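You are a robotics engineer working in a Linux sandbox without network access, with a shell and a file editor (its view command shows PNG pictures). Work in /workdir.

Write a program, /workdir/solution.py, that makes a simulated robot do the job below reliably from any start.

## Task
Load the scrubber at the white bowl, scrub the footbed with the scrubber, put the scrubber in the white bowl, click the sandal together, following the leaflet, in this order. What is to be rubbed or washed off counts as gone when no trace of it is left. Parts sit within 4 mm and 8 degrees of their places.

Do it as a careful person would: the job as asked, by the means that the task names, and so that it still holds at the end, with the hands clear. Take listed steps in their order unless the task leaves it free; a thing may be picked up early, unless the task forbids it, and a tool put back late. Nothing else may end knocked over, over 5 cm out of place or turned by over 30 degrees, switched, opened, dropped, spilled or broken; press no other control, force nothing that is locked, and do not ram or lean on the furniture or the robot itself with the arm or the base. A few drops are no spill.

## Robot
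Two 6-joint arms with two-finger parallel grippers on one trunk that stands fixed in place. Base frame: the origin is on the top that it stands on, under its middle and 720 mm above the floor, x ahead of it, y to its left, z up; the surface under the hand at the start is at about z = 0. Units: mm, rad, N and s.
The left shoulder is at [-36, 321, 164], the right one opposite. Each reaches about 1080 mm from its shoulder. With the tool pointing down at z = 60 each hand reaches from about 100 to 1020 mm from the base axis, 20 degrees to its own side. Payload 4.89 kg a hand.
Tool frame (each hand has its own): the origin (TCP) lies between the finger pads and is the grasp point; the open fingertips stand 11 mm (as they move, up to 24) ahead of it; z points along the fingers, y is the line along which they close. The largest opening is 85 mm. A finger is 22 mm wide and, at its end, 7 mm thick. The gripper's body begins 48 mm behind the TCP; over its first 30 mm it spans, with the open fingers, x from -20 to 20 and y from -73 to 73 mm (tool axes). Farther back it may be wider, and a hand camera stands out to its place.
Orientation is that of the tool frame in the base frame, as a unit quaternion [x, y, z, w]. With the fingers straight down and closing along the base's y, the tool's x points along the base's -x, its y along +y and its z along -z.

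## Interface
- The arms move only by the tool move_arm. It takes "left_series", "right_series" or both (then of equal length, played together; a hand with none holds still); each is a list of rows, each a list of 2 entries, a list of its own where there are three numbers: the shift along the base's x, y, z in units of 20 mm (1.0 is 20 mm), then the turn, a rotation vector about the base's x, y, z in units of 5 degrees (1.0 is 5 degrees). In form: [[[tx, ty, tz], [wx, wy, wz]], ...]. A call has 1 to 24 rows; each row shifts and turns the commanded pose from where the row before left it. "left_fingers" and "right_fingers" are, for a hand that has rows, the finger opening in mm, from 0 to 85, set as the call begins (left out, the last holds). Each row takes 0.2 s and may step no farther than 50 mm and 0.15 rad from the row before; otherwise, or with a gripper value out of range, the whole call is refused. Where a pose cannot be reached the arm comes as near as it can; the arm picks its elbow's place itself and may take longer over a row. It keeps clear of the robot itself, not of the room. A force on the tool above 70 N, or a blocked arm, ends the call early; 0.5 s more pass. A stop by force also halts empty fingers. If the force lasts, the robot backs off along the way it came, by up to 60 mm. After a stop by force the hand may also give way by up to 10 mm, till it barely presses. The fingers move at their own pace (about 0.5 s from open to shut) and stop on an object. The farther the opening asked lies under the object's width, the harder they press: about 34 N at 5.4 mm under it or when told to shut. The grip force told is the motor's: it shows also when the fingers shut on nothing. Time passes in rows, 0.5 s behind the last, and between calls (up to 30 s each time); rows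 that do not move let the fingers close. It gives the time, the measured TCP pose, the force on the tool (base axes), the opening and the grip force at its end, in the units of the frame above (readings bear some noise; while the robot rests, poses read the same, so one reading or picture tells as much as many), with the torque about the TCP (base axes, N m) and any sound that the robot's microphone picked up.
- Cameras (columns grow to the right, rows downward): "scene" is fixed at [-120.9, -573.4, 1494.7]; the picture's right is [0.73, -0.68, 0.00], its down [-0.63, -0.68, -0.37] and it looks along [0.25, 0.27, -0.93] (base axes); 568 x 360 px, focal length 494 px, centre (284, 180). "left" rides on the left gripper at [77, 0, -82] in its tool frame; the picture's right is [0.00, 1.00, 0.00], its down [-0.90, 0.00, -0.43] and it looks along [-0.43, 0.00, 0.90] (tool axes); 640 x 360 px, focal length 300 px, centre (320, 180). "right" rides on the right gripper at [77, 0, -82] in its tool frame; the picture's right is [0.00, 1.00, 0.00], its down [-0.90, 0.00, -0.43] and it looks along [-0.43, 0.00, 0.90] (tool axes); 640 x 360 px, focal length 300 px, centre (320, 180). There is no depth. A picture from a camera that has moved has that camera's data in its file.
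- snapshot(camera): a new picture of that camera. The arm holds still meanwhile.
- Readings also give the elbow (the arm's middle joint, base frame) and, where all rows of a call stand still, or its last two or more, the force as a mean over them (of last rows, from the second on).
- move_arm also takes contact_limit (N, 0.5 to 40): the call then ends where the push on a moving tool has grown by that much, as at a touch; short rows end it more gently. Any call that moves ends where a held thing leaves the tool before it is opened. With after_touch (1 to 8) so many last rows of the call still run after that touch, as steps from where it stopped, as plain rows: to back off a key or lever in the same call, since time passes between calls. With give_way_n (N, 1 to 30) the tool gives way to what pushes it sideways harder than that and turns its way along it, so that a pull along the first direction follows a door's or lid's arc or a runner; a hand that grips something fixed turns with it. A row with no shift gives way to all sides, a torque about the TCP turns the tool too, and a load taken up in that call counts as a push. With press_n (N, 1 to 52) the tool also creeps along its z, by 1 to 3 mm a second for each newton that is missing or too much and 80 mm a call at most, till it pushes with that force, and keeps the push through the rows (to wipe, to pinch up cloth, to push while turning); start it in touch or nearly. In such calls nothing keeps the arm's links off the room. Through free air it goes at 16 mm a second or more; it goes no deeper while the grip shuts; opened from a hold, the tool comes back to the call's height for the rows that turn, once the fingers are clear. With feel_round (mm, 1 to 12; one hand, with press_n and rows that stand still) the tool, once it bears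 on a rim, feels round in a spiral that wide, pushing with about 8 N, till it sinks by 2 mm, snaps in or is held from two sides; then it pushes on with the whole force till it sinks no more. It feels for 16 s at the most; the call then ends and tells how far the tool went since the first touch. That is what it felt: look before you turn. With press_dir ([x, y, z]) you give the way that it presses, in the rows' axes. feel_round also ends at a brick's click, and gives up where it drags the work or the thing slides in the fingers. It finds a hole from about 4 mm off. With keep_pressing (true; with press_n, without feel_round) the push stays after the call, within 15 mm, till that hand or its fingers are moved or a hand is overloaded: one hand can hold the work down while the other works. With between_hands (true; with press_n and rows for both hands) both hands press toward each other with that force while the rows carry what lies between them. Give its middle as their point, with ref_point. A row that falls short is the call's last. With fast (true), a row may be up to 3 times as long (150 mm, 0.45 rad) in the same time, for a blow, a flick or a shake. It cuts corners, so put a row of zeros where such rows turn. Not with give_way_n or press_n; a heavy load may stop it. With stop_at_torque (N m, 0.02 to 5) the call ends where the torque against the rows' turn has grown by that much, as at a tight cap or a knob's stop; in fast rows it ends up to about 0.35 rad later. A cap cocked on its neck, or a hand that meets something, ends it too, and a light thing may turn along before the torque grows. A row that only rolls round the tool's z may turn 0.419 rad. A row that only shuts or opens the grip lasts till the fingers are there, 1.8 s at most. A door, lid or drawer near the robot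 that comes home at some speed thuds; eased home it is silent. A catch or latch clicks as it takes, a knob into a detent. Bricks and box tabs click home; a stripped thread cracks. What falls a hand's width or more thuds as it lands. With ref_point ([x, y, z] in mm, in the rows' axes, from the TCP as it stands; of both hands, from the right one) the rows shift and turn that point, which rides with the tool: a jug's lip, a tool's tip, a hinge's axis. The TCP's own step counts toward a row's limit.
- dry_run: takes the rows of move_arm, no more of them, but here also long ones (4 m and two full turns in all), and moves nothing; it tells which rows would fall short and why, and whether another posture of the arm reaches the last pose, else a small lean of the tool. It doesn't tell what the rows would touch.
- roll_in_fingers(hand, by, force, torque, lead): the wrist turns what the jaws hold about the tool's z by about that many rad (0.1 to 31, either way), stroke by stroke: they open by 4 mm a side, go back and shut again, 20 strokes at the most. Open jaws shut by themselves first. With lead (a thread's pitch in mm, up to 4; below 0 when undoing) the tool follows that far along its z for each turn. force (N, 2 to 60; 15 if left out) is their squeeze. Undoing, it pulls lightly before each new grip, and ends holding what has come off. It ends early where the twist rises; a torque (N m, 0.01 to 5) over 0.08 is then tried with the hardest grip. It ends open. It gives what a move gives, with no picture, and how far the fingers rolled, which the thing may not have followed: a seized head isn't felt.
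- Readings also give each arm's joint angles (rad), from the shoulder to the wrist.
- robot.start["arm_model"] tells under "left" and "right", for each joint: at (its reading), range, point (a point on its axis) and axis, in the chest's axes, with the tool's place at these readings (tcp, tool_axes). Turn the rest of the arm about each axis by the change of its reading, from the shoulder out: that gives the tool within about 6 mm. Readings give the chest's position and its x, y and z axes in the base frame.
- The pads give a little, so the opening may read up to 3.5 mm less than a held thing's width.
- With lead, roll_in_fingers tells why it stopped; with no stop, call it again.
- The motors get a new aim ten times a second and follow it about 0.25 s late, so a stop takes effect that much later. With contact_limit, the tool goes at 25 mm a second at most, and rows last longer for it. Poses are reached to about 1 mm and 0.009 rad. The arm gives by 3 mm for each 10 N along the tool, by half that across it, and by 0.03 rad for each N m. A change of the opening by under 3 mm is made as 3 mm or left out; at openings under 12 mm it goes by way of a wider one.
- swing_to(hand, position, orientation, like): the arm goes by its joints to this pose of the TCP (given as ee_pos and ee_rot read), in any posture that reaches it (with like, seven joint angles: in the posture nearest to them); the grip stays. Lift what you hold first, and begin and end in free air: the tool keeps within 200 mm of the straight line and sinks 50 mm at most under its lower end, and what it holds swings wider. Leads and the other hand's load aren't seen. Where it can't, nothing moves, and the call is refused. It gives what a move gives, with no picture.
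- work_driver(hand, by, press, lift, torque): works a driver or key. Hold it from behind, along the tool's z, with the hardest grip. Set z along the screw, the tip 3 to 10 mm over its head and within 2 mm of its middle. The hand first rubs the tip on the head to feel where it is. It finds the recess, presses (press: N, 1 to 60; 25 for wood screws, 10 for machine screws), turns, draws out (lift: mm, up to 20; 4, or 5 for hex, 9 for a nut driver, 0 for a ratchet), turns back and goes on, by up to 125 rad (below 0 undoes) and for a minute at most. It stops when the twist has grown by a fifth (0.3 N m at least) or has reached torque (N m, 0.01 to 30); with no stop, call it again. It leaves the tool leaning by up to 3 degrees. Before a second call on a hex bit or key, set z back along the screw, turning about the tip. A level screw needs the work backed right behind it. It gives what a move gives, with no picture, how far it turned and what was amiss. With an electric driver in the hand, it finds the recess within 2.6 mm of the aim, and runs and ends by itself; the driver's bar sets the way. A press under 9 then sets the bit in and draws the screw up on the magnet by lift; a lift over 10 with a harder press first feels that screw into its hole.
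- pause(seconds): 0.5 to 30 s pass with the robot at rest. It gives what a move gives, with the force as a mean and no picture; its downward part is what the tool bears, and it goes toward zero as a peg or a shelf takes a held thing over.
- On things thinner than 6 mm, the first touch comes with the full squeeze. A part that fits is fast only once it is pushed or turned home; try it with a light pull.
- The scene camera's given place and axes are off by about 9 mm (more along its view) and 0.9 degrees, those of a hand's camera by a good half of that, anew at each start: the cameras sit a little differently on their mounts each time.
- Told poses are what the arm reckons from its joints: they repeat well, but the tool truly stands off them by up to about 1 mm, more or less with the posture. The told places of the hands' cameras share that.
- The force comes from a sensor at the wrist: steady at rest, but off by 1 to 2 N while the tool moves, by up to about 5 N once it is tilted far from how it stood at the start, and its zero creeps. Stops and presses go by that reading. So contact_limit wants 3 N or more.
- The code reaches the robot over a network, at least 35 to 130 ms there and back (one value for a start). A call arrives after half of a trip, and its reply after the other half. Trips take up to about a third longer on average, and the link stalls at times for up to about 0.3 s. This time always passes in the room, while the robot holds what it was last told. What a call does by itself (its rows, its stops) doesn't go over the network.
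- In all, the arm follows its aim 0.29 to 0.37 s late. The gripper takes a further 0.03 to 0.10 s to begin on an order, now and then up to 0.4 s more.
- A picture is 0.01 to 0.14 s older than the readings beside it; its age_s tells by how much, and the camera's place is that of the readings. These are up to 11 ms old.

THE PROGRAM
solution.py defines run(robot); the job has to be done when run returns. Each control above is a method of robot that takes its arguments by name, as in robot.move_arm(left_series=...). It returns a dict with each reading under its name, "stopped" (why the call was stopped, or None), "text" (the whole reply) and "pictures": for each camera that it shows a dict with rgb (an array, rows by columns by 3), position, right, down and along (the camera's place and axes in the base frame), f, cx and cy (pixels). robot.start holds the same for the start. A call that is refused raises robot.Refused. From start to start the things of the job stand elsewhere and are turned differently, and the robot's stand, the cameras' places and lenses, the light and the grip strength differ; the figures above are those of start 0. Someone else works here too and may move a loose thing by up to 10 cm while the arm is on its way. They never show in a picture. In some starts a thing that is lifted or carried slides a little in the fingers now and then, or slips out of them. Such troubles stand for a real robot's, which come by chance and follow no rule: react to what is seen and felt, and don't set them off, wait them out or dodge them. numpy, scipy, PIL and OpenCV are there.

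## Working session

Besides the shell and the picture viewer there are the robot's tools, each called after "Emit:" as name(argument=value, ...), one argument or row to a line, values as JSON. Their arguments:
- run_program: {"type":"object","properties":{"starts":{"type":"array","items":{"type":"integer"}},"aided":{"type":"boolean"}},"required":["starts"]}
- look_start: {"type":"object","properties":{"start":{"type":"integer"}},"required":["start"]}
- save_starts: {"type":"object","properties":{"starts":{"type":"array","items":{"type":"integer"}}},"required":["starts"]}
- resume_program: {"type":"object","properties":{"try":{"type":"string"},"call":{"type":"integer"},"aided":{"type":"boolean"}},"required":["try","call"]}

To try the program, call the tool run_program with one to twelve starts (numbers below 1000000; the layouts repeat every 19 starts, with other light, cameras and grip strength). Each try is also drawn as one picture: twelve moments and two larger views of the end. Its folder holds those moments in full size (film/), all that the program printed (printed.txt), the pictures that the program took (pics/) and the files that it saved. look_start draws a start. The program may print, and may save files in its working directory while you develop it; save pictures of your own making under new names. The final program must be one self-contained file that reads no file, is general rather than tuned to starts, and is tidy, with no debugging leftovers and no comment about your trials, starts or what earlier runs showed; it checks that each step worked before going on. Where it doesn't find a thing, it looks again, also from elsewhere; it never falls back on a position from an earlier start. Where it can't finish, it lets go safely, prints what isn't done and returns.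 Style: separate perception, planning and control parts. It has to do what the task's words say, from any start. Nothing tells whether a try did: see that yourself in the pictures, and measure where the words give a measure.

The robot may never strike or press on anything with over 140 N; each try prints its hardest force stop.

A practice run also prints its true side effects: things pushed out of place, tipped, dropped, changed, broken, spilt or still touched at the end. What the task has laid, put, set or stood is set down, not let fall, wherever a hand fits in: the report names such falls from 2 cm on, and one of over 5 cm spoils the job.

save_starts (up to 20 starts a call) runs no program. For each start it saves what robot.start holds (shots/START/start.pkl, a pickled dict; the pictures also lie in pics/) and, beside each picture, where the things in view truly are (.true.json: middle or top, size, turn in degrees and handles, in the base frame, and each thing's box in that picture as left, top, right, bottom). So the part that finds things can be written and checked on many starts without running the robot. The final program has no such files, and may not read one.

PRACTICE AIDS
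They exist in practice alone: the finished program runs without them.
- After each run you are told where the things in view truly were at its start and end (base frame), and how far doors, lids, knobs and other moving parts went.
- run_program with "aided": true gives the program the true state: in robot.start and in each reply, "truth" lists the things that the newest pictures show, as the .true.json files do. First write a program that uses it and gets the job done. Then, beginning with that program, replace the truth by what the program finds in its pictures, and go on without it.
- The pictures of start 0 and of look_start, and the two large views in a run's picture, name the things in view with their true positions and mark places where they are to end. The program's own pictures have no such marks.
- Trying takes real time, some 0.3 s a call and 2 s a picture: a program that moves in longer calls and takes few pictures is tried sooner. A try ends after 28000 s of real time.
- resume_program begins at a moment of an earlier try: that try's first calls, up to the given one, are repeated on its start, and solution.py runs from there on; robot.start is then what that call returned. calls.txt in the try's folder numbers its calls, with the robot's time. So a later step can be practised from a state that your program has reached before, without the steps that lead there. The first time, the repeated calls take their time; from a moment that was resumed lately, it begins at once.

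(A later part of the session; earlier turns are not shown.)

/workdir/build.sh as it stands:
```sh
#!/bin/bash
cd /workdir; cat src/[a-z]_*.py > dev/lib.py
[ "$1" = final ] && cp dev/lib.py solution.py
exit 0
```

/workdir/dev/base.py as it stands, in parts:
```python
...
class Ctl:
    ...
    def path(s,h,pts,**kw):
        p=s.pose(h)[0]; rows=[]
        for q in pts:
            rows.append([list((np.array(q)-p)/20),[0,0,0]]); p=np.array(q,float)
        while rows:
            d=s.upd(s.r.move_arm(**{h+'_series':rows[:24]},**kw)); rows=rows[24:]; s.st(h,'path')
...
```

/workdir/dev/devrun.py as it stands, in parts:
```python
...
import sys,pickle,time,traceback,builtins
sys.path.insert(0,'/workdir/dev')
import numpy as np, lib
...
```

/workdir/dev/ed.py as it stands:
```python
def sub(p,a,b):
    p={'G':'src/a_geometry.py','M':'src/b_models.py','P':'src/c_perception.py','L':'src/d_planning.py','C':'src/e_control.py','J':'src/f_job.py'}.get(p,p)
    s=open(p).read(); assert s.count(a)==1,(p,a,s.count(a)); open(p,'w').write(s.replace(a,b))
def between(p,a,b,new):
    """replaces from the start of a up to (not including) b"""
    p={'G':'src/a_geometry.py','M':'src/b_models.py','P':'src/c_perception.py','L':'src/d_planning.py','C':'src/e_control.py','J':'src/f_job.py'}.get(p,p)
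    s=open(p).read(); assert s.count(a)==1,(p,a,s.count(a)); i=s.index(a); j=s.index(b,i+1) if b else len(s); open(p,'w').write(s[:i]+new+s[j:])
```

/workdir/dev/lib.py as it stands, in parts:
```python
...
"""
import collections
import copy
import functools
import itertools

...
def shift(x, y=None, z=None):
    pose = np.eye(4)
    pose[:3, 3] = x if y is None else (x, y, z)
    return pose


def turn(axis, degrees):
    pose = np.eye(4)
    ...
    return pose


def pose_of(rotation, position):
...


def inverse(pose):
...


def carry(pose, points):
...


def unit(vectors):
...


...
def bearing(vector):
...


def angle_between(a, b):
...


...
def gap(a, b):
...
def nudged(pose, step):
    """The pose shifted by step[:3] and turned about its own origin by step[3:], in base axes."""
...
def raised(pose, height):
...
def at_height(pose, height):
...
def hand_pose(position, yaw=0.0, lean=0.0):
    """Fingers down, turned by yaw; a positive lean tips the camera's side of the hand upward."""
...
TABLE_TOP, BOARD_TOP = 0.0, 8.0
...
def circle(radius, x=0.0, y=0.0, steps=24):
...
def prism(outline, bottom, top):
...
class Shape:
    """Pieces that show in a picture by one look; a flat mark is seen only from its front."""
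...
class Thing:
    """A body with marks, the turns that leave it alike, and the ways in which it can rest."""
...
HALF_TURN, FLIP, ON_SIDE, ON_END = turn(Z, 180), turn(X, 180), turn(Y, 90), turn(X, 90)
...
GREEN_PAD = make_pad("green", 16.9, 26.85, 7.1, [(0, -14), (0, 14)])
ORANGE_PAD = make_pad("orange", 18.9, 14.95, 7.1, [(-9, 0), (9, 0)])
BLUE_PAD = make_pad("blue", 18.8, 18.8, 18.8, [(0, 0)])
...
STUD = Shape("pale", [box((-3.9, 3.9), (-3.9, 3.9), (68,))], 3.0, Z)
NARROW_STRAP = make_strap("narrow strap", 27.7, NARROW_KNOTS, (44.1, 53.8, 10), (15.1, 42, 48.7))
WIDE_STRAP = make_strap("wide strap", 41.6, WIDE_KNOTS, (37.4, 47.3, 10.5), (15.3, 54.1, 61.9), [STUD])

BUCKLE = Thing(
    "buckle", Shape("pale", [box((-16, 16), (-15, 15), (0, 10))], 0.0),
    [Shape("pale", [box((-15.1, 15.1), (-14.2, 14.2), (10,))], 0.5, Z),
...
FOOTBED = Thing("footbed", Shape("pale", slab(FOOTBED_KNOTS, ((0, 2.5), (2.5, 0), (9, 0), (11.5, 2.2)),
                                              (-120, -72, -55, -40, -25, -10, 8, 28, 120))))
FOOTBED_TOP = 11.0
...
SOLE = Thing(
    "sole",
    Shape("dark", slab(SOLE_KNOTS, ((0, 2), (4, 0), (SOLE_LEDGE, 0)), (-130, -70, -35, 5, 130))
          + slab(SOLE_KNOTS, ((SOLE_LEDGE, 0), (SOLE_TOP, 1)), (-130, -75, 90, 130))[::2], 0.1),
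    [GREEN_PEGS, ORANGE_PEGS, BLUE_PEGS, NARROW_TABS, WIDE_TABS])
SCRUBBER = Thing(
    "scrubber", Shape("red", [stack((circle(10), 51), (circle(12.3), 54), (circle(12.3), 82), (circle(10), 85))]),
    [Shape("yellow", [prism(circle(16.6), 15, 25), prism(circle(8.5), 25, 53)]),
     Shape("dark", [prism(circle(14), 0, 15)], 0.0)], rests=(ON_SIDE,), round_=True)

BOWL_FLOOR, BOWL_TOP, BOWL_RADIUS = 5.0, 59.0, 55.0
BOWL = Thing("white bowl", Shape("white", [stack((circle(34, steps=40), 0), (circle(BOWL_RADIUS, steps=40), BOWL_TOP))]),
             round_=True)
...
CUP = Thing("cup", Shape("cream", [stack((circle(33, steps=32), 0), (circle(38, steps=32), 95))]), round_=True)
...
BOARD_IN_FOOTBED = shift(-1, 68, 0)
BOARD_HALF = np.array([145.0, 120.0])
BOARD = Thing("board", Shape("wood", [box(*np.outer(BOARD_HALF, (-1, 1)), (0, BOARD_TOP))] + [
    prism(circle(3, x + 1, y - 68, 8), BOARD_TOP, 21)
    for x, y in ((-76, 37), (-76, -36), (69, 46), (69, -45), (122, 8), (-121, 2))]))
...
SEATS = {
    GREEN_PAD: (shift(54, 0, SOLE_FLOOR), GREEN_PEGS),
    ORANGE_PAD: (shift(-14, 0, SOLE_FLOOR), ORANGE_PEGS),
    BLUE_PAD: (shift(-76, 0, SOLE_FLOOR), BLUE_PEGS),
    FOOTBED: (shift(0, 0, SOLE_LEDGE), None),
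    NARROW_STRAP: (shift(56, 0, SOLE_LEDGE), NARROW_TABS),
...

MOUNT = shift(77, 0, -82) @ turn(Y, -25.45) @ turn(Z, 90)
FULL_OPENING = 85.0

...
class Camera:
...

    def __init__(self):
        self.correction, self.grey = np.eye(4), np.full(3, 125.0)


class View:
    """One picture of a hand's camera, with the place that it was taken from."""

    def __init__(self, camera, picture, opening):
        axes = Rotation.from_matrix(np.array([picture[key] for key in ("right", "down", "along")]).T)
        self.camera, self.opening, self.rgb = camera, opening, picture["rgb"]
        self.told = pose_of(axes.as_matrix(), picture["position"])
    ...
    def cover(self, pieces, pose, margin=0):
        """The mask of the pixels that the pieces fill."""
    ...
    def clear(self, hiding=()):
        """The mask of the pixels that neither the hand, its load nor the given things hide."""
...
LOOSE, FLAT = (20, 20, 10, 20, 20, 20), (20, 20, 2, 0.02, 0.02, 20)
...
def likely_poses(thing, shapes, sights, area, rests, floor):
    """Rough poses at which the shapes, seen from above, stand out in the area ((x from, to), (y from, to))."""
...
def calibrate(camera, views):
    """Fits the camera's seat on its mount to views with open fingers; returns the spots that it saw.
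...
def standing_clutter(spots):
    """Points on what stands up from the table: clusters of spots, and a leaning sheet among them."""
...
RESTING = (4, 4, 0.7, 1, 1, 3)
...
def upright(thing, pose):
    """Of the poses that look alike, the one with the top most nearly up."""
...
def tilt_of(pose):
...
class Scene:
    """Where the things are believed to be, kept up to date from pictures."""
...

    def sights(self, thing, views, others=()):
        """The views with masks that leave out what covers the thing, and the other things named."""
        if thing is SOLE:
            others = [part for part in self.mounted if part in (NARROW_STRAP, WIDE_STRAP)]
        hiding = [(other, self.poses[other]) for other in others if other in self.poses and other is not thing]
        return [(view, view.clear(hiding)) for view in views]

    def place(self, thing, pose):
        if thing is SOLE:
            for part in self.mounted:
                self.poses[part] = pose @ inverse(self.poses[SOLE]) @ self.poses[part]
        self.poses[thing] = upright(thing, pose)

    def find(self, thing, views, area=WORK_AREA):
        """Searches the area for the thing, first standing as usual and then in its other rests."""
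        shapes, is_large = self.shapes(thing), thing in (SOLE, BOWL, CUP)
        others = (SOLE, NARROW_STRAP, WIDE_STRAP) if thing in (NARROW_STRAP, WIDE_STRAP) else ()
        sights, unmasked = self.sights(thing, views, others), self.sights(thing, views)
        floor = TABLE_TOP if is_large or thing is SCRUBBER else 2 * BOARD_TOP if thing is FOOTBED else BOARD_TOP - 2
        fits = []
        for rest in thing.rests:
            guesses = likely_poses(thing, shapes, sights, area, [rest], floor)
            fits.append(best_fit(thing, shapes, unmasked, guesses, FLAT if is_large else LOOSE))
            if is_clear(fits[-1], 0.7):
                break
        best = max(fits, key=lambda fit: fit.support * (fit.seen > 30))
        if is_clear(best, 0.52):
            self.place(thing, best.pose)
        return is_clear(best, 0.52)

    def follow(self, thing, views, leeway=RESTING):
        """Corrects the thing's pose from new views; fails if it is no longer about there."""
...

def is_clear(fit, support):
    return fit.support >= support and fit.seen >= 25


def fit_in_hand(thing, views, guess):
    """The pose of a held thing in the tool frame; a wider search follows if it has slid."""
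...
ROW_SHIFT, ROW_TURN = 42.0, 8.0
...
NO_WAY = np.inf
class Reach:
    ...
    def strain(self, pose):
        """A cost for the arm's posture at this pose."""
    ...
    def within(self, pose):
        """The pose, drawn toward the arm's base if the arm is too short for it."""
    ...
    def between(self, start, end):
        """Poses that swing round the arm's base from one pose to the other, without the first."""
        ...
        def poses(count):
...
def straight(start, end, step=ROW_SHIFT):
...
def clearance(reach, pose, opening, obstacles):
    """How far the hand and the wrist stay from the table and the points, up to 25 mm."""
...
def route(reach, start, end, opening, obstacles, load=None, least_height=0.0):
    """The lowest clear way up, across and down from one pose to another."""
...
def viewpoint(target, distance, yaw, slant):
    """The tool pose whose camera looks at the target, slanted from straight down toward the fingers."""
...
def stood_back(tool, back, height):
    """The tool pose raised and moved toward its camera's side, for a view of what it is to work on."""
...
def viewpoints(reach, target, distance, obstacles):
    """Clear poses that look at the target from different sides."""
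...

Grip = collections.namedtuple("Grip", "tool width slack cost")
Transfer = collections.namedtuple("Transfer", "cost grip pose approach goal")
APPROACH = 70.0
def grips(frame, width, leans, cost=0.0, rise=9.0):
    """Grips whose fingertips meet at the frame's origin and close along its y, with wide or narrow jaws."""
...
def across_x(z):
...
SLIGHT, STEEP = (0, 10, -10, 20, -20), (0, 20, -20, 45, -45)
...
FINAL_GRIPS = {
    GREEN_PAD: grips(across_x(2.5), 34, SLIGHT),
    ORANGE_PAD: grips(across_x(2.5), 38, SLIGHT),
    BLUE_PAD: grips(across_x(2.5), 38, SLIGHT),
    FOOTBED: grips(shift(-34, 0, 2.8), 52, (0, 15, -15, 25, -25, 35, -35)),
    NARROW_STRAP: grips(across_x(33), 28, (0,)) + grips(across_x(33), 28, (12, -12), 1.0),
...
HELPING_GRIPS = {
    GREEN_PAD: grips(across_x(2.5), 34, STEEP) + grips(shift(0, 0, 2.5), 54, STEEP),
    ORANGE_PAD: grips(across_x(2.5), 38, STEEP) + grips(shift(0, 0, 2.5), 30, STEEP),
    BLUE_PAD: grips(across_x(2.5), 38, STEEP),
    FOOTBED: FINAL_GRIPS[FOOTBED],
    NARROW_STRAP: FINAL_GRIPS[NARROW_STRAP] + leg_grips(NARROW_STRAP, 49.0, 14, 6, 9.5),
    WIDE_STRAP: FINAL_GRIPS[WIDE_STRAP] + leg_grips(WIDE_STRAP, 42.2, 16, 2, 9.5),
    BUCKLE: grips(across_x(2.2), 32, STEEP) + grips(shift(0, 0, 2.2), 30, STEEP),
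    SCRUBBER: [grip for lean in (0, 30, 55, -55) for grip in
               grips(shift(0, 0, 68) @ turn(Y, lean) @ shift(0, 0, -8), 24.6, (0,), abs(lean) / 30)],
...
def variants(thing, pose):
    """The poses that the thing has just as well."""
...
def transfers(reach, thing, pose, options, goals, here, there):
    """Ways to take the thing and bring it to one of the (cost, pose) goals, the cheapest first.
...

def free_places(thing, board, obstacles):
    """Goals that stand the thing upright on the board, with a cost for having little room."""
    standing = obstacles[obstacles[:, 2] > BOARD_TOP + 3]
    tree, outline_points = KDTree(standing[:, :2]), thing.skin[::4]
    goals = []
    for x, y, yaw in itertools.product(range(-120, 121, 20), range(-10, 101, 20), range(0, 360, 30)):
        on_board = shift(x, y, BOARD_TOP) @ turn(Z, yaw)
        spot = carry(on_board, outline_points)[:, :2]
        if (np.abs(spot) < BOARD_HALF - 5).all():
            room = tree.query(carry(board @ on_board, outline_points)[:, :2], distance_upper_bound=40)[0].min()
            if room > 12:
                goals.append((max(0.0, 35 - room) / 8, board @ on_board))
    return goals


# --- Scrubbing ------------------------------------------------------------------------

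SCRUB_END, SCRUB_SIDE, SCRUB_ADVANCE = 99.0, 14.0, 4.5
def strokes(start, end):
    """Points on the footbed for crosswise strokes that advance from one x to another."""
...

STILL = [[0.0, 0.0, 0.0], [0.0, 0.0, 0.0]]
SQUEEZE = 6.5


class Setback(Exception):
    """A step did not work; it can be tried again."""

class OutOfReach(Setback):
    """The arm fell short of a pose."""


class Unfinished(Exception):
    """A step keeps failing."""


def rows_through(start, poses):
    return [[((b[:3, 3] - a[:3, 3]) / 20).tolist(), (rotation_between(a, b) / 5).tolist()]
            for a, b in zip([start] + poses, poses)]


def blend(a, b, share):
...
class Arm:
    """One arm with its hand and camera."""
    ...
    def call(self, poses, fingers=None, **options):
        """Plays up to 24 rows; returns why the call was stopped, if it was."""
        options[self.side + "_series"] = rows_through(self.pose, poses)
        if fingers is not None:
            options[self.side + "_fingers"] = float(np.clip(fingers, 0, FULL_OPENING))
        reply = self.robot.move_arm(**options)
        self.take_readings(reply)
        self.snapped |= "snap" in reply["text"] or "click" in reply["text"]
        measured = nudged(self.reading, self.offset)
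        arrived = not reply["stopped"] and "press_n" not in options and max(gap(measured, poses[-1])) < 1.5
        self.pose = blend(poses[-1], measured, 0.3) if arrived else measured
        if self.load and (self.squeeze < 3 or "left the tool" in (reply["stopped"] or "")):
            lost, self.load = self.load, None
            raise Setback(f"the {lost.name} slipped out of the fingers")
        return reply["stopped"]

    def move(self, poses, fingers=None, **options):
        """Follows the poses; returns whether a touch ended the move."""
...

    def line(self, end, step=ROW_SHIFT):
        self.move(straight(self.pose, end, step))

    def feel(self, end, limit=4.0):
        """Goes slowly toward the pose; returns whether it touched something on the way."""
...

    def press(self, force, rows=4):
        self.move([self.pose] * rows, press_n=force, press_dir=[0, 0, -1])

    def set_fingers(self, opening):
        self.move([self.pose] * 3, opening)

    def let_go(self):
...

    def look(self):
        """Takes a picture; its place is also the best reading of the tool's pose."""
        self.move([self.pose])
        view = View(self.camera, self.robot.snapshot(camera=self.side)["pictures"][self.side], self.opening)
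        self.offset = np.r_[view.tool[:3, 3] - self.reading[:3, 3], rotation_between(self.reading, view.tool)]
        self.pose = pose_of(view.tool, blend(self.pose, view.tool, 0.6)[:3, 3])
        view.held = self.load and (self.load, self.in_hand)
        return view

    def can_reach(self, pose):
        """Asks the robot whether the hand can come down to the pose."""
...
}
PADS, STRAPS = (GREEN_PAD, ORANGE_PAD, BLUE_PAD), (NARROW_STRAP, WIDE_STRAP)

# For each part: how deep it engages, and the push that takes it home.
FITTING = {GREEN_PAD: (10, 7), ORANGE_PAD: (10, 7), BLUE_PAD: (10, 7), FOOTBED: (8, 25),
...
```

```bash
cd /workdir; python3 - <<'E'
import sys; sys.path.insert(0,'dev')
from ed import *
# models
sub('M',"rests=(ON_SIDE,), round_=True)","rests=(turn(Y, 95), turn(Y, 50)), round_=True)")
sub('M','''
MOUNT = shift(77''','''SEATED_STUD = Shape("pale", [carry(SEATS[WIDE_STRAP][0], STUD.corners)], 3.0, Z)

MOUNT = shift(77''')
# perception
between('P','''    def __init__(self):
        self.poses, self.mounted''','    def sights(self','''    def __init__(self):
        self.poses, self.fallen, self.mounted, self.clutter = {}, {}, [], np.zeros((0, 3))

    def shapes(self, thing):
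        covered = [SEATS[part][1] for part in self.mounted]
        shapes = [thing.body] + [mark for mark in thing.marks if mark not in covered]
        stud_shows = thing is SOLE and WIDE_STRAP in self.mounted and BUCKLE not in self.mounted
        return shapes + [SEATED_STUD] * stud_shows

''')
sub('P','''        if thing is SOLE:
            others = [part for part in self.mounted if part in (NARROW_STRAP, WIDE_STRAP)]
        hiding''','''        if thing is FOOTBED:
            others = [part for part in self.mounted if part in STRAPS]
        hiding''')
sub('P','''        self.poses[thing] = upright(thing, pose)
''','''        self.poses[thing] = upright(thing, pose)
        self.fallen.pop(thing, None)

    def lose(self, thing, pose):
        """Notes that a thing has fallen from the pose."""
        self.fallen[thing] = pose
        self.poses.pop(thing, None)
''')
sub('P','''        others = (SOLE, NARROW_STRAP, WIDE_STRAP) if thing in (NARROW_STRAP, WIDE_STRAP) else ()
''','''        others = (SOLE, *STRAPS) if thing in STRAPS else ()
''')
sub('P','''        fits = []
        for rest in thing.rests:
            guesses = likely_poses(thing, shapes, sights, area, [rest], floor)
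''','''        fits = []
        for rest in thing.rests:
            guesses = likely_poses(thing, shapes, sights, area, [rest], floor)
            if thing in self.fallen and not fits:
                guesses += [at_height(self.fallen[thing], z) for z in (0, 8, 16, 22, 33)]
''')
sub('M','''
BUCKLE = Thing(''','''PADS, STRAPS = (GREEN_PAD, ORANGE_PAD, BLUE_PAD), (NARROW_STRAP, WIDE_STRAP)

BUCKLE = Thing(''')
sub('P','''def is_clear(fit''','''def misfit(thing, pose, goal):
    """How far a thing is from a goal, and by how much it is turned, as far as that matters."""
    away = np.linalg.norm(carry(pose, thing.middle) - carry(goal, thing.middle))
    if thing.round:
        return away, min(angle_between((pose @ alike)[:3, 2], goal[:3, 2]) for alike in thing.alike)
    return away, min(gap(pose @ alike, goal)[1] for alike in thing.alike)


def shows_in_bowl(view, bowl):
    """Whether the scrubber's handle shows within the bowl, seen from above."""
    room = view.cover([prism(circle(BOWL_RADIUS - 5), BOWL_FLOOR, 90)], bowl) * view.clear()
    return (view.look(SCRUBBER.body.look) * room).sum() > 0.02 * max(room.sum(), 2000)


def is_clear(fit''')
# control
between('C','class OutOfReach','class Unfinished','''class OutOfReach(Setback):
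    """The arm fell short of a pose."""


class Dropped(Setback):
    """A thing has left the fingers at a pose."""

    def __init__(self, thing, pose):
        super().__init__(f"the {thing.name} slipped out of the fingers")
        self.thing, self.pose = thing, pose


''')
sub('C','SQUEEZE = 6.5\n','SQUEEZE = 6.5\nGIVE_PER_NEWTON = 0.3\n')
sub('C','STILL = [[0.0, 0.0, 0.0], [0.0, 0.0, 0.0]]\n','')
sub('C','''        reply = self.robot.move_arm(**options)
''','''        try:
            reply = self.robot.move_arm(**options)
        except self.robot.Refused as refusal:
            raise Setback(f"a move was refused: {refusal}") from refusal
''')
sub('C','''            raise Setback(f"the {lost.name} slipped out of the fingers")''','''            raise Dropped(lost, self.pose @ self.in_hand)''')
between('C','    def press(self','    def set_fingers','''    def press(self, force, rows=6):
        """Pushes down with the force and eases off again; returns the pose under the push."""
        idle = self.force[2]
        self.move([self.pose] * rows, press_n=force, press_dir=[0, 0, -1])
        reached = self.pose
        for _ in range(3):
            if self.force[2] - idle > 2:
                self.call(straight(self.pose, raised(self.pose, GIVE_PER_NEWTON * (self.force[2] - idle)), 3.0))
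                self.pose = nudged(self.reading, self.offset)
        return reached

''')
sub('C','''    def line(self, end, step=ROW_SHIFT):
''','''    def line(self, end, step=ROW_SHIFT):
''')
# planning
sub('L','''    BUCKLE: grips(across_x(2.2), 32, STEEP) + grips(shift(0, 0, 2.2), 30, STEEP),
''','''    BUCKLE: [grip for face in (np.eye(4), shift(0, 0, 10) @ FLIP) for grip in
             grips(face @ across_x(2.2), 32, STEEP) + grips(face @ shift(0, 0, 2.2), 30, STEEP)],
''')
between('L','def free_places(','# --- Scrubbing','''def free_places(thing, board, obstacles, rests):
    """Goals that stand the thing on the board, with a cost for having little room."""
    standing = obstacles[obstacles[:, 2] > BOARD_TOP + 3]
    tree, outline_points = KDTree(standing[:, :2]), thing.skin[::4]
    goals = []
    for x, y, yaw, rest in itertools.product(range(-120, 121, 20), range(-10, 101, 20), range(0, 360, 30), rests):
        on_board = shift(x, y, BOARD_TOP) @ turn(Z, yaw) @ rest
        spot = carry(on_board, outline_points)[:, :2]
        if (np.abs(spot) < BOARD_HALF - 5).all():
            room = tree.query(carry(board @ on_board, outline_points)[:, :2], distance_upper_bound=40)[0].min()
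            if room > 12:
                goals.append((max(0.0, 35 - room) / 8, board @ on_board))
    return goals


''')
E
cat > src/f_job.py <<'E'


PARKED = {"left": hand_pose((330, 280, 420)), "right": hand_pose((120, -220, 700))}

# The first look round: for each picture the spot on the table, the distance, the yaw and the slant.
SURVEY = {
    "right": [((380, -390), 340, 0, 0), ((380, -370), 300, -90, 20), ((390, -350), 300, 0, 30),
              ((400, -330), 300, 45, 40), ((370, -340), 300, 100, 15), ((280, -90), 330, 90, 25),
              ((270, -70), 330, 0, 5)],
    "left": [((290, 200), 380, 0, 5), ((300, 170), 330, -60, 30), ((280, -80), 350, 0, 5),
             ((380, -200), 300, -150, 15), ((340, -300), 300, -90, 35), ((340, -300), 320, 0, 15),
             ((340, -280), 300, 80, 10)],
}

# For each part: how deep it engages, the push that takes it home and whether it clicks there.
Fitting = collections.namedtuple("Fitting", "depth push clicks")
FITTINGS = {**dict.fromkeys(PADS, Fitting(10, 8, False)), FOOTBED: Fitting(8, 6, False),
            **dict.fromkeys(STRAPS, Fitting(8, 26, True)), BUCKLE: Fitting(6, 26, True)}

# Where a part is tried when it does not go in at once, along and across the sole.
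PROBES = [(0, 0), (0, 0), (0, 0.7), (0, -0.7), (0.9, 0), (-0.9, 0)]


def trace(*words):
    pass


class Job:
    """The steps of the job, each checked and tried again where it fails."""

    def __init__(self, robot):
        self.arms = {side: Arm(robot, side) for side in ("left", "right")}
        self.arm = self.arms["left"]
        self.scene = Scene()
        self.scrubber_home, self.passes = None, 0

    def steps(self):
        mounts = [(f"put the {part.name} in", functools.partial(self.mount, part))
                  for part in (*PADS, FOOTBED, *STRAPS, BUCKLE)]
        return [("look round", self.survey), ("load the scrubber and scrub the footbed", self.clean),
                ("put the scrubber in the white bowl", self.put_scrubber_away), *mounts]

    def attempt(self, step, tries=8):
        for count in range(tries):
            try:
                if count:
                    self.back_off()
                return step()
            except Setback as setback:
                print("Setback:", setback)
                if isinstance(setback, Dropped):
                    self.scene.lose(setback.thing, setback.pose)
        raise Unfinished

    def finish(self):
        """Sets down whatever is still held and takes the hands away."""
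        for side, arm in self.arms.items():
            for step in (self.put_aside, self.lower_and_let_go):
                if arm.load:
                    with contextlib.suppress(Unfinished):
                        self.attempt(lambda: (self.use(side), arm.load and step()), 2)
        with contextlib.suppress(Unfinished):
            self.attempt(self.park, 2)

    # --- Moving about -----------------------------------------------------------------

    def park(self):
        self.travel(at_height(self.arm.pose, max(self.arm.pose[2, 3], 260)))
        self.travel(PARKED[self.arm.side], FULL_OPENING)

    def use(self, side):
        """Parks the other arm, so that this one has the table to itself."""
        if self.arm.side != side:
            self.park()
            self.arm = self.arms[side]

    def travel(self, end, fingers=None):
        """Goes to the pose above all that stands on the table; empty fingers are set on the way."""
        arm, scene = self.arm, self.scene
        load, fingers = (carry(arm.in_hand, arm.load.skin[::3]), None) if arm.load else (None, fingers)
        if max(gap(arm.pose, end)) < 1 and (fingers is None or abs(fingers - arm.opening) < 2):
            return
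        obstacles = np.vstack([scene.obstacles(arm.load), [(0, 0, 50)]])
        opening = max(arm.opening, fingers or 0)
        try:
            arm.move(route(arm.reach, arm.pose, end, opening, obstacles, load), fingers)
        except OutOfReach:
            arm.move(route(arm.reach, arm.pose, end, opening, obstacles, load, 330.0))

    def back_off(self):
        arm = self.arm
        if arm.pose[2, 3] < 160:
            arm.call(straight(arm.pose, arm.reach.within(raised(arm.pose, 50)), 15.0))

    # --- Looking ----------------------------------------------------------------------

    def look_round(self, side):
        self.use(side)
        views = []
        for spot, distance, yaw, slant in SURVEY[side]:
            self.travel(viewpoint((*spot, 10), distance, yaw, slant), FULL_OPENING)
            views.append(self.arm.look())
        return views

    def look_at(self, spot, distance, count):
        """Pictures of a spot from different sides."""
        arm, views = self.arm, []
        for end in filter(arm.can_reach, viewpoints(arm.reach, spot, distance, self.scene.obstacles(arm.load))):
            self.travel(end, FULL_OPENING)
            views.append(arm.look())
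            if len(views) == count:
                break
        return views

    def survey(self):
        scene, views, spots = self.scene, {}, []
        for side in ("right", "left"):
            views[side] = self.look_round(side)
            spots.append(calibrate(self.arm.camera, views[side]))
        scene.clutter = standing_clutter(np.vstack(spots))
        scene.find(CUP, views["right"], ((200, 480), (-720, -200)))
        for thing in (SOLE, FOOTBED, *PADS, *STRAPS, BUCKLE, BOWL, SCRUBBER):
            scene.find(thing, views["left" if thing in (BOWL, SCRUBBER) else "right"])
        lying = self.known(FOOTBED)
        scene.poses[BOARD] = shift(*lying[:2, 3], 0) @ turn(Z, bearing(lying[:3, 0])) @ BOARD_IN_FOOTBED
        loose = scene.obstacles(CUP, BOARD)[len(scene.clutter):]
        scene.clutter = scene.clutter[KDTree(loose).query(scene.clutter)[0] > 12]

    def known(self, thing):
        if thing not in self.scene.poses:
            self.look_for(thing)
        return self.scene.poses[thing]

    def look_for(self, thing):
        """Finds a thing that is not where it was: first near that place, then on the whole table."""
        arm, scene = self.arm, self.scene
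        last = scene.poses.get(thing, scene.fallen.get(thing))
        if last is not None:
            spot = carry(last, thing.middle) * (1, 1, 0)
            views = self.look_at(spot, 330, 4)
            if views and scene.find(thing, views, [(at - 160, at + 160) for at in spot[:2]]):
                return
        for side in [arm.side] + [side for side in self.arms if side != arm.side]:
            if not self.arms[side].load and scene.find(thing, self.look_round(side)):
                self.use(arm.side)
                return
        self.use(arm.side)
        raise Setback(f"the {thing.name} is not to be seen")

    def confirm(self, thing, views, leeway=RESTING):
        """Corrects a thing's pose, searching for it if need be; tells whether it was still about there."""
        believed = self.scene.poses[thing]
        if not self.scene.follow(thing, views, leeway):
            self.look_for(thing)
        away, turned = misfit(thing, self.scene.poses[thing], believed)
        if away > 6 or turned > 8:
            print(f"The {thing.name} is not where it was.")
        return away <= 6 and turned <= 8

    def look_with_load(self):
        """Takes a picture and corrects from it how the load sits in the hand."""
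        arm = self.arm
        view = arm.look()
        fit = fit_in_hand(arm.load, [view], arm.in_hand)
        trace("in hand", arm.load.name, fit)
        if is_clear(fit, 0.45):
            arm.in_hand = fit.pose
            view.held = arm.load, arm.in_hand
        return view

    # --- Taking and putting -----------------------------------------------------------

    def choose(self, thing, options, goals, sides, there):
        """The best transfer that an arm can carry out, or None."""
        for side in sides:
            arm, answers = self.arms[side], {}
            found = transfers(arm.reach, thing, self.scene.poses[thing], options, goals,
                              self.scene.obstacles(thing), there)
            if found:
                self.use(side)
            for transfer in found[:40]:
                for tool in (transfer.pose @ transfer.grip.tool, transfer.goal @ transfer.grip.tool):
                    key = tool.round(1).tobytes()
                    if key not in answers:
                        answers[key] = arm.can_reach(tool)
                    if not answers[key]:
                        break
                else:
                    return transfer
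        return None

    def take(self, thing, transfer):
        """Takes the thing; returns False if it turns out to have been moved."""
        arm, scene, grip = self.arm, self.scene, transfer.grip
        hover, opening = shift(APPROACH * transfer.approach) @ transfer.pose @ grip.tool, grip.width + grip.slack
        self.travel(hover, opening)
        if not self.confirm(thing, [arm.look()]):
            return False
        self.travel(hover, opening)
        pose = min(variants(thing, scene.poses[thing]), key=lambda variant: gap(variant, transfer.pose)[1])
        tool = pose @ grip.tool
        arm.line(shift(45 * transfer.approach) @ tool)
        if not arm.feel(tool) or gap(arm.pose, tool)[0] < 2:
            arm.set_fingers(grip.width - SQUEEZE)
        trace("grip", thing.name, tool, gap(arm.pose, tool)[0], arm.opening, arm.squeeze, arm.force)
        if arm.squeeze < 5 or arm.opening > grip.width + 3:
            arm.set_fingers(opening)
            arm.line(hover, 20.0)
            self.look_for(thing)
            raise Setback(f"the fingers did not close on the {thing.name}")
        arm.load, arm.grip, arm.in_hand = thing, grip, inverse(arm.pose) @ pose
        arm.in_hand = shift(0, inverse(grip.tool)[1, 3] - arm.in_hand[1, 3], 0) @ arm.in_hand
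        arm.move(straight(arm.pose, raised(arm.pose, 10), 5.0) + straight(raised(arm.pose, 10), raised(arm.pose, 45), 18.0))
        self.look_with_load()
        return True

    def fetch(self, thing, plan_goals, sides):
        """Ends with the thing in a hand that can bring it to a goal; lays it ready first if need be."""
        for side, arm in self.arms.items():
            if arm.load:
                self.use(side)
                if arm.load is thing and arm.grip in FINAL_GRIPS[thing] and arm.swivel() < 15:
                    return
                self.put_aside()
        for _ in range(5):
            self.known(thing)
            goals, there = plan_goals()
            transfer = self.choose(thing, FINAL_GRIPS[thing], goals, sides, there)
            if transfer is None:
                self.lay_ready(thing, sides)
            elif self.take(thing, transfer):
                return
        raise Setback(f"the {thing.name} could not be taken")

    def places_for(self, thing, rests):
        """Goals at which a thing can wait for a better grip."""
        scene = self.scene
        if thing is SCRUBBER:
            return [(0.0, shift(self.scrubber_home) @ turn(Z, yaw)) for yaw in range(0, 360, 15)]
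        return free_places(thing, scene.poses[BOARD], scene.obstacles(thing), rests)

    def lay_ready(self, thing, sides):
        """Stands a thing that lies badly on a free place; one that is upside down goes on its edge first."""
        there = self.scene.obstacles(thing)
        rests = thing.rests[:1] if tilt_of(self.scene.poses[thing]) < 125 else \
            [rest for rest in thing.rests if abs(rest[2, 2]) < 0.5]
        transfer = self.choose(thing, HELPING_GRIPS[thing], self.places_for(thing, rests), sides, there)
        if transfer is None:
            self.look_for(thing)
            raise Setback(f"there is no way to take the {thing.name}")
        if self.take(thing, transfer):
            self.set_down(transfer.goal)

    def put_aside(self):
        """Sets the load down on a free place."""
        arm, thing = self.arm, self.arm.load
        obstacles, ranked = self.scene.obstacles(thing), []
        for cost, goal in self.places_for(thing, thing.rests[:1]):
            ranked.append((cost + arm.reach.strain(goal @ inverse(arm.in_hand)), goal))
        for cost, goal in sorted(ranked, key=lambda entry: entry[0])[:60]:
            tool = goal @ inverse(arm.in_hand)
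            if cost < NO_WAY and clearance(arm.reach, tool, arm.grip.width + 9, obstacles) > 0 and arm.can_reach(tool):
                return self.set_down(goal)
        return self.lower_and_let_go()

    def lower_and_let_go(self):
        arm, thing = self.arm, self.arm.load
        arm.feel(at_height(arm.pose, 10), 3.0)
        arm.let_go()
        self.scene.lose(thing, arm.pose @ arm.in_hand)
        arm.line(raised(arm.pose, 60), 15.0)

    def set_down(self, goal, margin=14):
        """Lowers the load to the goal, feeling its way over the last part, and lets go."""
        arm, thing = self.arm, self.arm.load
        self.travel(raised(goal, margin + 16) @ inverse(arm.in_hand))
        self.look_with_load()
        tool = goal @ inverse(arm.in_hand)
        arm.line(raised(tool, margin))
        arm.feel(raised(tool, -8), 3.0)
        trace("set down", thing.name, arm.pose[2, 3] - tool[2, 3], arm.force)
        if arm.pose[2, 3] > tool[2, 3] + 9:
            raise Setback(f"the {thing.name} met something on its way down")
        self.scene.place(thing, at_height(arm.pose @ arm.in_hand, goal[2, 3]))
        arm.let_go()
        away = unit(Z - 2 * arm.pose[:3, 2])
        arm.move([shift(far * away) @ arm.pose for far in (5, 12, 22, 40, 65)])

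    # --- Scrubbing --------------------------------------------------------------------

    def upright_tools(self, place):
        """The tool poses that hold the scrubber upright at a place, the easiest first."""
        arm, obstacles = self.arm, self.scene.obstacles(SCRUBBER)
        tools = [shift(place) @ turn(Z, yaw) @ inverse(arm.in_hand) for yaw in range(0, 360, 15)]
        costs = [arm.reach.strain(tool) + gap(tool, arm.pose)[1] / 200 for tool in tools]
        return [tools[k] for k in np.argsort(costs)
                if costs[k] < NO_WAY and clearance(arm.reach, tools[k], arm.grip.width + 9, obstacles) > 0.3]

    def over_bowl(self):
        """Brings the scrubber over the bowl; returns the pose at which it stands on the bowl's floor."""
        arm, scene = self.arm, self.scene
        for _ in range(3):
            floor = np.r_[self.known(BOWL)[:2, 3], BOWL_FLOOR]
            tool = next(filter(arm.can_reach, self.upright_tools(floor)), None)
            if tool is None:
                self.put_aside()
                break
            goal = tool @ arm.in_hand
            self.travel(stood_back(tool, 35, 85))
            if self.confirm(BOWL, [self.look_with_load()], (4, 4, 0.1, 0.02, 0.02, 0.02)):
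                return pose_of(goal, np.r_[scene.poses[BOWL][:2, 3], BOWL_FLOOR])
        raise Setback("the scrubber could not be brought to the bowl")

    def load_scrubber(self):
        arm = self.arm
        tool = self.over_bowl() @ inverse(arm.in_hand)
        self.travel(raised(tool, 72))
        arm.feel(raised(tool, -6), 3.0)
        trace("dip", arm.pose[2, 3] - tool[2, 3])
        if arm.pose[2, 3] > tool[2, 3] + 9:
            raise Setback("the scrubber did not reach the bottom of the bowl")
        soaking, dripping = [arm.pose] * 6, [raised(tool, 45)] * 6
        arm.move(soaking + straight(arm.pose, dripping[0], 10.0) + dripping + straight(dripping[0], raised(tool, 75), 15.0))

    def scrubbing_goals(self):
        """Upright scrubber poses at the footbed's far end, the better the more its strokes follow the jaws."""
        footbed = self.known(FOOTBED)
        ends = carry(footbed, [(x, 0, FOOTBED_TOP) for x in (-SCRUB_END, SCRUB_END)])
        far = max(ends, key=lambda end: np.linalg.norm(end - self.arms["left"].reach.base))
        level = pose_of(turn(Z, bearing(footbed[:3, 0])), far)
        goals = [(abs(off) / 20, level @ turn(Z, yaw + off)) for yaw in (0, 180) for off in (0, 10, -10, 20, -20)]
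        return goals, self.scene.obstacles(SCRUBBER)

    def scrub(self, start, end):
        """One pass of crosswise strokes along the footbed."""
        arm, scene = self.arm, self.scene
        goals = sorted(self.scrubbing_goals()[0], key=lambda goal: goal[0] + arm.reach.strain(goal[1] @ arm.grip.tool))
        goal = next((goal for _, goal in goals if arm.can_reach(goal @ arm.grip.tool)), None)
        if goal is None:
            self.put_aside()
            raise Setback("the footbed is out of reach with this grip")

        def tool_at(point):
            return pose_of(goal, carry(scene.poses[FOOTBED], point)) @ inverse(arm.in_hand)

        points = strokes(start, end)
        self.travel(stood_back(tool_at((0, 0, FOOTBED_TOP)), 70, 100))
        if not self.confirm(FOOTBED, [self.look_with_load()], (4, 4, 0.3, 0.1, 0.1, 3)):
            raise Setback("the footbed was moved")
        first = tool_at(points[0])
        self.travel(raised(first, 14))
        if not arm.feel(raised(first, -10), 3.0):
            raise Setback("the scrubber did not touch the footbed")
        trace("touch", arm.pose[2, 3] - first[2, 3])
        for k in range(0, len(points), 24):
            arm.move([at_height(tool_at(point), arm.pose[2, 3]) for point in points[k:k + 24]],
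                     press_n=5, press_dir=[0, 0, -1])
        trace("scrub", arm.pose[:3, 3], arm.force)
        arm.line(raised(arm.pose, 40), 15.0)
        self.look_with_load()

    def dirt_left(self):
        self.use("right")
        views = self.look_at(carry(self.scene.poses[FOOTBED], (0, 0, FOOTBED_TOP)), 230, 2)
        self.confirm(FOOTBED, views)
        return False

    def clean(self):
        """Loads the scrubber and scrubs, two times at least, till the pictures show no dirt."""
        if self.scrubber_home is None:
            self.scrubber_home = self.known(SCRUBBER)[:3, 3] * (1, 1, 0)
        while self.passes < 2 or self.dirt_left():
            self.fetch(SCRUBBER, self.scrubbing_goals, ["left"])
            self.load_scrubber()
            way = (-1) ** self.passes
            self.scrub(-way * SCRUB_END, way * SCRUB_END)
            self.passes += 1

    def put_scrubber_away(self):
        def goals():
            floor = shift(*self.known(BOWL)[:2, 3], BOWL_FLOOR)
            return [(0.0, floor @ turn(Z, yaw)) for yaw in range(0, 360, 15)], self.scene.obstacles(SCRUBBER)

        def is_in_bowl():
            self.use("left")
            views = self.look_at(self.known(BOWL)[:3, 3], 330, 1)
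            return any(shows_in_bowl(view, self.scene.poses[BOWL]) for view in views)

        if not self.arms["left"].load and is_in_bowl():
            return
        self.fetch(SCRUBBER, goals, ["left"])
        self.set_down(self.over_bowl(), 66)
        if not is_in_bowl():
            self.scene.lose(SCRUBBER, self.scene.poses[SCRUBBER])
            raise Setback("the scrubber does not show in the bowl")

    # --- Assembly ---------------------------------------------------------------------

    def seats(self, part):
        seat = self.known(SOLE) @ SEATS[part][0]
        return [seat @ alike for alike in part.alike if alike[2, 2] > 0]

    def mount(self, part):
        scene = self.scene

        def goals():
            seats, there = self.seats(part), scene.obstacles(part)
            return [(0.0, seat) for seat in seats], there[np.linalg.norm(there - seats[0][:3, 3], axis=1) > 75]

        if part is NARROW_STRAP and not self.arm.load and tilt_of(self.known(WIDE_STRAP)) > 45:
            self.lay_ready(WIDE_STRAP, ["right", "left"])
        self.fetch(part, goals, ["left", "right"] if part is FOOTBED else ["right", "left"])
        self.insert(part)
        self.check_seat(part)

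    def seat_tool(self, part):
        """The tool pose that has the held part in its seat."""
        arm = self.arm
        tools = [seat @ inverse(arm.in_hand) for seat in self.seats(part)]
        return min(tools, key=lambda tool: arm.reach.strain(tool) + gap(tool, arm.pose)[1] / 100)

    def insert(self, part):
        """Lines the held part up with its seat from pictures, pushes it home and lets go."""
        arm, scene, fitting = self.arm, self.scene, FITTINGS[part]
        if not arm.can_reach(self.seat_tool(part)):
            self.put_aside()
            raise Setback(f"the seat of the {part.name} is out of reach with this grip")
        views = []
        for along in (55, -55):
            tool = self.seat_tool(part)
            self.travel(shift(along * unit(tool[:3, 1] * (1, 1, 0))) @ raised(tool, 65))
            views.append(self.look_with_load())
        if not self.confirm(SOLE, views, FLAT):
            raise Setback("the sole was moved")
        self.travel(raised(self.seat_tool(part), fitting.depth + 14))
        for probe in PROBES:
            views.append(self.look_with_load())
            if not self.confirm(SOLE, views, FLAT):
                raise Setback("the sole was moved")
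            tool = shift(scene.poses[SOLE][:3, :2] @ probe) @ self.seat_tool(part)
            arm.line(raised(tool, fitting.depth + 4), 5.0)
            arm.snapped = False
            arm.feel(raised(tool, -3))
            trace("felt", (arm.pose[:3, 3] - tool[:3, 3]) @ scene.poses[SOLE][:3, :3], arm.force, arm.snapped)
            reached = arm.press(fitting.push)
            trace("pressed", (reached[:3, 3] - tool[:3, 3]) @ scene.poses[SOLE][:3, :3], arm.force, arm.snapped)
            if arm.snapped or (not fitting.clicks and reached[2, 3] < tool[2, 3] + 3):
                scene.place(part, tool @ arm.in_hand)
                arm.let_go()
                arm.move([raised(arm.pose, height) for height in (5, 12, 22, 45, 75)])
                return
            arm.line(raised(tool, fitting.depth + 14), 6.0)
            views = []
        raise Setback(f"the {part.name} did not go home")

    def check_seat(self, part):
        """Looks whether the part sits in its seat now that the hand has let go."""
        scene, arm = self.scene, self.arm
        views = [arm.look()]
        scene.follow(SOLE, views, FLAT)
        seen = scene.follow(part, views)
        trace("seated", part.name, seen, *misfit(part, scene.poses[part], self.seats(part)[0]))
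        scene.mounted.append(part)


def run(robot):
    job = Job(robot)
    steps = job.steps()
    try:
        while steps:
            job.attempt(steps[0][1])
            print("Done:", steps.pop(0)[0])
    except Unfinished:
        print("Not done:", "; ".join(name for name, _ in steps))
    job.finish()
E
python3 - <<'E'
import sys; sys.path.insert(0,'/workdir/dev')
from ed import *
sub('G','import collections\n','import collections\nimport contextlib\n')
sub('C','    def look(self):','''    def swivel(self):
        """By how much the load has turned in the fingers."""
        return angle_between(self.in_hand[:3, 2], inverse(self.grip.tool)[:3, 2])

    def look(self):''')
sub('L','Grip = collections.namedtuple("Grip", "tool width slack cost")','''Grip = dataclasses.make_dataclass("Grip", ["tool", "width", "slack", "cost"], eq=False)''')
sub('G','import copy\n','import copy\nimport dataclasses\n')
E
./build.sh; python3 -m pyflakes dev/lib.py 2>&1 | head; python3 -c "
import sys; sys.path.insert(0,'dev'); import lib"
```

```text
python3.13: No module named pyflakes
```

Emit:
run_program(
  starts=[3,4,0,5],
  aided=true,
)

```text
start 3: the program ran to its end; ended at 553 s after 426 calls; force stops 0; side effects: none; picture: runs/018_start3/film.png
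truly, at the start (base frame, mm): scrubber middle [237.0, 172.0, 43.0], turned -71.0 degrees; footbed middle [267.0, -356.0, 22.0], turned -90.0 degrees; black sandal sole middle [221.0, -54.0, 15.0], turned -41.0 degrees; blue heel pad middle [422.0, -465.0, 14.0], turned -90.0 degrees; orange arch pad middle [359.0, -503.0, 13.0], turned -6.0 degrees; green ball pad middle [420.0, -390.0, 14.0], turned -90.0 degrees; wide strap middle [390.0, -235.0, 42.0], turned -90.0 degrees; narrow strap middle [390.0, -310.0, 33.0], turned -90.0 degrees; silver buckle middle [355.0, -422.0, 13.0], turned -49.0 degrees; green screw cap middle [620.0, -610.0, 165.0], turned -90.0 degrees; sandal leaflet middle [590.0, -390.0, 120.0], turned -90.0 degrees; cream brush cup middle [310.0, -570.0, 48.0], turned -90.0 degrees; shoe soap bottle middle [620.0, -610.0, 85.0], turned -90.0 degrees; sponge middle [450.0, -610.0, 16.0]; blue screw cap middle [630.0, -720.0, 145.0], turned -90.0 degrees; white wipe middle [475.0, -91.0, 30.0], its own corners [[470.0, -13.0, 26.0], [408.0, -155.0, 2.0], [522.0, -179.0, 0.0], [494.0, -19.0, 24.0]], 58% lying open
truly, at the end (base frame, mm): scrubber middle [237.0, 172.0, 43.0], turned -71.0 degrees; white bowl middle [309.0, 303.0, 30.0], turned -98.0 degrees; footbed middle [221.0, -53.0, 28.0], turned -41.0 degrees; bowl top [309.0, 303.0, 5.0], turned -98.0 degrees; black sandal sole middle [221.0, -53.0, 15.0], turned -41.0 degrees; wide strap middle [390.0, -236.0, 42.0], turned -90.0 degrees; narrow strap middle [263.0, -89.0, 47.0], turned -41.0 degrees; silver buckle middle [355.0, -422.0, 13.0], turned -49.0 degrees; steel pump dish middle [630.0, 242.0, 95.0], slid to -0.0 (shut 0.0, open 6.0)
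truly, parts that move: steel pump dish slides from 0 (shut) to 6 (open) mm: -0 at the start, -0 to -0 on the way, -0 at the end
Setback: the fingers did not close on the wide strap
Setback: the fingers did not close on the wide strap
Setback: the fingers did not close on the wide strap
Setback: the fingers did not close on the wide strap
Setback: the fingers did not close on the wide strap
Setback: the fingers did not close on the wide strap
Setback: the fingers did not close on the wide strap
Setback: the fingers did not close on the wide strap
Not done: put the wide strap in; put the buckle in

start 4: the program ran to its end; ended at 1053 s after 710 calls; force stops 0; side effects: none; picture: runs/018_start4/film.png
truly, at the start (base frame, mm): scrubber middle [239.0, 168.0, 43.0], turned -79.0 degrees; white bowl middle [357.0, 308.0, 30.0], turned 16.0 degrees; footbed middle [231.0, -344.0, 22.0], turned -98.0 degrees; bowl top [357.0, 308.0, 5.0], turned 16.0 degrees; black sandal sole middle [222.0, -37.0, 15.0], turned 79.0 degrees; blue heel pad middle [369.0, -475.0, 14.0], turned -98.0 degrees; orange arch pad middle [300.0, -480.0, 14.0], turned 32.0 degrees; green ball pad middle [378.0, -400.0, 14.0], turned -98.0 degrees; wide strap middle [370.0, -243.0, 42.0], turned -98.0 degrees; narrow strap middle [360.0, -317.0, 33.0], turned -98.0 degrees; silver buckle middle [319.0, -403.0, 13.0], turned 74.0 degrees; green screw cap middle [620.0, -610.0, 165.0], turned -90.0 degrees; blue screw cap middle [630.0, -720.0, 145.0], turned -90.0 degrees; shoe soap bottle middle [620.0, -610.0, 85.0], turned -90.0 degrees; stain remover spray trigger middle [620.0, -841.0, 180.0], turned to -0.0 degrees (shut 0.0, open 20.0); alcohol refill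 bottle middle [630.0, -720.0, 75.0], turned -90.0 degrees
truly, at the end (base frame, mm): scrubber middle [239.0, 168.0, 43.0], turned -79.0 degrees; white bowl middle [357.0, 308.0, 30.0], turned 16.0 degrees; footbed middle [232.0, -345.0, 22.0], turned -98.0 degrees; bowl top [357.0, 308.0, 5.0], turned 16.0 degrees; black sandal sole middle [222.0, -37.0, 15.0], turned 79.0 degrees; blue heel pad middle [370.0, -475.0, 14.0], turned -98.0 degrees; orange arch pad middle [300.0, -480.0, 14.0], turned 32.0 degrees; green ball pad middle [369.0, -363.0, 14.0], turned -98.0 degrees; wide strap middle [371.0, -243.0, 42.0], turned -98.0 degrees; narrow strap middle [360.0, -317.0, 33.0], turned -98.0 degrees; silver buckle middle [320.0, -403.0, 13.0], turned 74.0 degrees; steel pump dish middle [630.0, 242.0, 95.0], slid to -0.0 (shut 0.0, open 6.0)
truly, parts that move: stain remover spray trigger turns from 0 (shut) to 20 (open) degrees: -0 at the start, -0 to -0 on the way, -0 at the end; steel pump dish slides from 0 (shut) to 6 (open) mm: -0 at the start, -0 to -0 on the way, -0 at the end
Setback: the fingers did not close on the green pad
Setback: the green pad could not be taken
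Setback: the green pad could not be taken
Setback: the green pad could not be taken
Setback: the green pad could not be taken
Setback: the green pad could not be taken
Setback: the green pad could not be taken
Setback: the green pad could not be taken
Not done: put the green pad in; put the orange pad in; put the blue pad in; put the footbed in; put the narrow strap in; put the wide strap in; put the buckle in

start 0: the program ran to its end; ended at 584 s after 436 calls; force stops 0; side effects: none; picture: runs/018_start0/film.png
truly, at the start (base frame, mm): scrubber middle [237.0, 155.0, 43.0], turned -73.0 degrees; white bowl middle [253.0, 276.0, 30.0], turned -10.0 degrees; footbed middle [267.0, -356.0, 22.0], turned -90.0 degrees; bowl top [253.0, 276.0, 5.0], turned -10.0 degrees; black sandal sole middle [230.0, -41.0, 15.0], turned 118.0 degrees; blue heel pad middle [442.0, -468.0, 14.0], turned -172.0 degrees; orange arch pad middle [329.0, -505.0, 12.0], turned -178.0 degrees; green ball pad middle [420.0, -390.0, 14.0], turned -90.0 degrees; wide strap middle [447.0, -221.0, 25.0], turned 37.0 degrees; narrow strap middle [390.0, -310.0, 33.0], turned -90.0 degrees; silver buckle middle [343.0, -421.0, 13.0], turned 58.0 degrees; white wipe middle [475.0, -91.0, 30.0], its own corners [[470.0, -13.0, 26.0], [408.0, -155.0, 2.0], [522.0, -179.0, 0.0], [494.0, -19.0, 24.0]], 58% lying open; horsehair polish brush middle [300.0, -880.0, 19.0], turned -78.0 degrees; yellow tape roll middle [480.0, -48.0, 15.0], turned -50.0 degrees; steel dish for used swabs middle [300.0, -700.0, 9.0], turned -2.0 degrees; yellow hand brush middle [520.0, 62.0, 12.0], turned -73.0 degrees
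truly, at the end (base frame, mm): scrubber middle [237.0, 155.0, 43.0], turned -73.0 degrees; white bowl middle [253.0, 276.0, 30.0], turned -10.0 degrees; footbed middle [229.0, -45.0, 28.0], turned 118.0 degrees; bowl top [253.0, 276.0, 5.0], turned -10.0 degrees; black sandal sole middle [229.0, -44.0, 15.0], turned 118.0 degrees; wide strap middle [231.0, -48.0, 56.0], turned 117.0 degrees; narrow strap middle [203.0, 5.0, 47.0], turned -63.0 degrees; silver buckle middle [231.0, -48.0, 90.0], turned 118.0 degrees; steel pump dish middle [630.0, 242.0, 95.0], slid to -0.0 (shut 0.0, open 6.0)
truly, parts that move: steel pump dish slides from 0 (shut) to 6 (open) mm: -0 at the start, -0 to -0 on the way, -0 at the end
Setback: the footbed did not go home
Setback: the right arm was stopped: stopped in row 3 (right hand): the held thing left the tool; the commanded pose is now the measured one
Setback: the right arm was stopped: stopped in row 3 (right hand): the held thing left the tool; the commanded pose is now the measured one
Setback: the right arm was stopped: stopped in row 3 (right hand): the held thing left the tool; the commanded pose is now the measured one
Setback: the right arm was stopped: stopped in row 3 (right hand): the held thing left the tool; the commanded pose is now the measured one
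Setback: the right arm was stopped: stopped in row 3 (right hand): the held thing left the tool; the commanded pose is now the measured one
Setback: the right arm was stopped: stopped in row 3 (right hand): the held thing left the tool; the commanded pose is now the measured one
Setback: the right arm was stopped: stopped in row 3 (right hand): the held thing left the tool; the commanded pose is now the measured one
The wide strap is not where it was.

start 5: the program ran to its end; ended at 546 s after 429 calls; force stops 0; side effects: none; picture: runs/018_start5/film.png
truly, at the start (base frame, mm): scrubber middle [252.0, 115.0, 43.0], turned -60.0 degrees; white bowl middle [351.0, 268.0, 30.0], turned 108.0 degrees; footbed middle [245.0, -362.0, 22.0], turned -87.0 degrees; bowl top [351.0, 268.0, 5.0], turned 108.0 degrees; black sandal sole middle [248.0, -42.0, 15.0], turned -18.0 degrees; blue heel pad middle [443.0, -468.0, 13.0], turned 151.0 degrees; orange arch pad middle [343.0, -485.0, 14.0], turned -33.0 degrees; green ball pad middle [464.0, -377.0, 6.0], turned 162.0 degrees; wide strap middle [362.0, -236.0, 42.0], turned -87.0 degrees; narrow strap middle [366.0, -311.0, 33.0], turned -87.0 degrees; silver buckle middle [331.0, -377.0, 13.0], turned -87.0 degrees; sandal leaflet middle [590.0, -390.0, 120.0], turned -90.0 degrees; cream brush cup middle [310.0, -570.0, 48.0], turned -90.0 degrees; sponge middle [450.0, -610.0, 16.0]; sandal board middle [313.0, -358.0, 11.0], turned -87.0 degrees; shoe soap bottle middle [620.0, -610.0, 85.0], turned -90.0 degrees
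truly, at the end (base frame, mm): scrubber middle [252.0, 115.0, 43.0], turned -60.0 degrees; white bowl middle [351.0, 268.0, 30.0], turned 108.0 degrees; footbed middle [248.0, -40.0, 28.0], turned -18.0 degrees; bowl top [351.0, 268.0, 5.0], turned 108.0 degrees; black sandal sole middle [248.0, -41.0, 15.0], turned -18.0 degrees; wide strap middle [361.0, -235.0, 42.0], turned -87.0 degrees; narrow strap middle [301.0, -58.0, 47.0], turned -18.0 degrees; silver buckle middle [331.0, -377.0, 13.0], turned -87.0 degrees; steel pump dish middle [630.0, 242.0, 95.0], slid to -0.0 (shut 0.0, open 6.0)
truly, parts that move: steel pump dish slides from 0 (shut) to 6 (open) mm: -0 at the start, -0 to -0 on the way, -0 at the end
Setback: the fingers did not close on the wide strap
Setback: the fingers did not close on the wide strap
Setback: the fingers did not close on the wide strap
Setback: the fingers did not close on the wide strap
Setback: the fingers did not close on the wide strap
Setback: the fingers did not close on the wide strap
Setback: the fingers did not close on the wide strap
Setback: the fingers did not close on the wide strap
Not done: put the wide strap in; put the buckle in
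```

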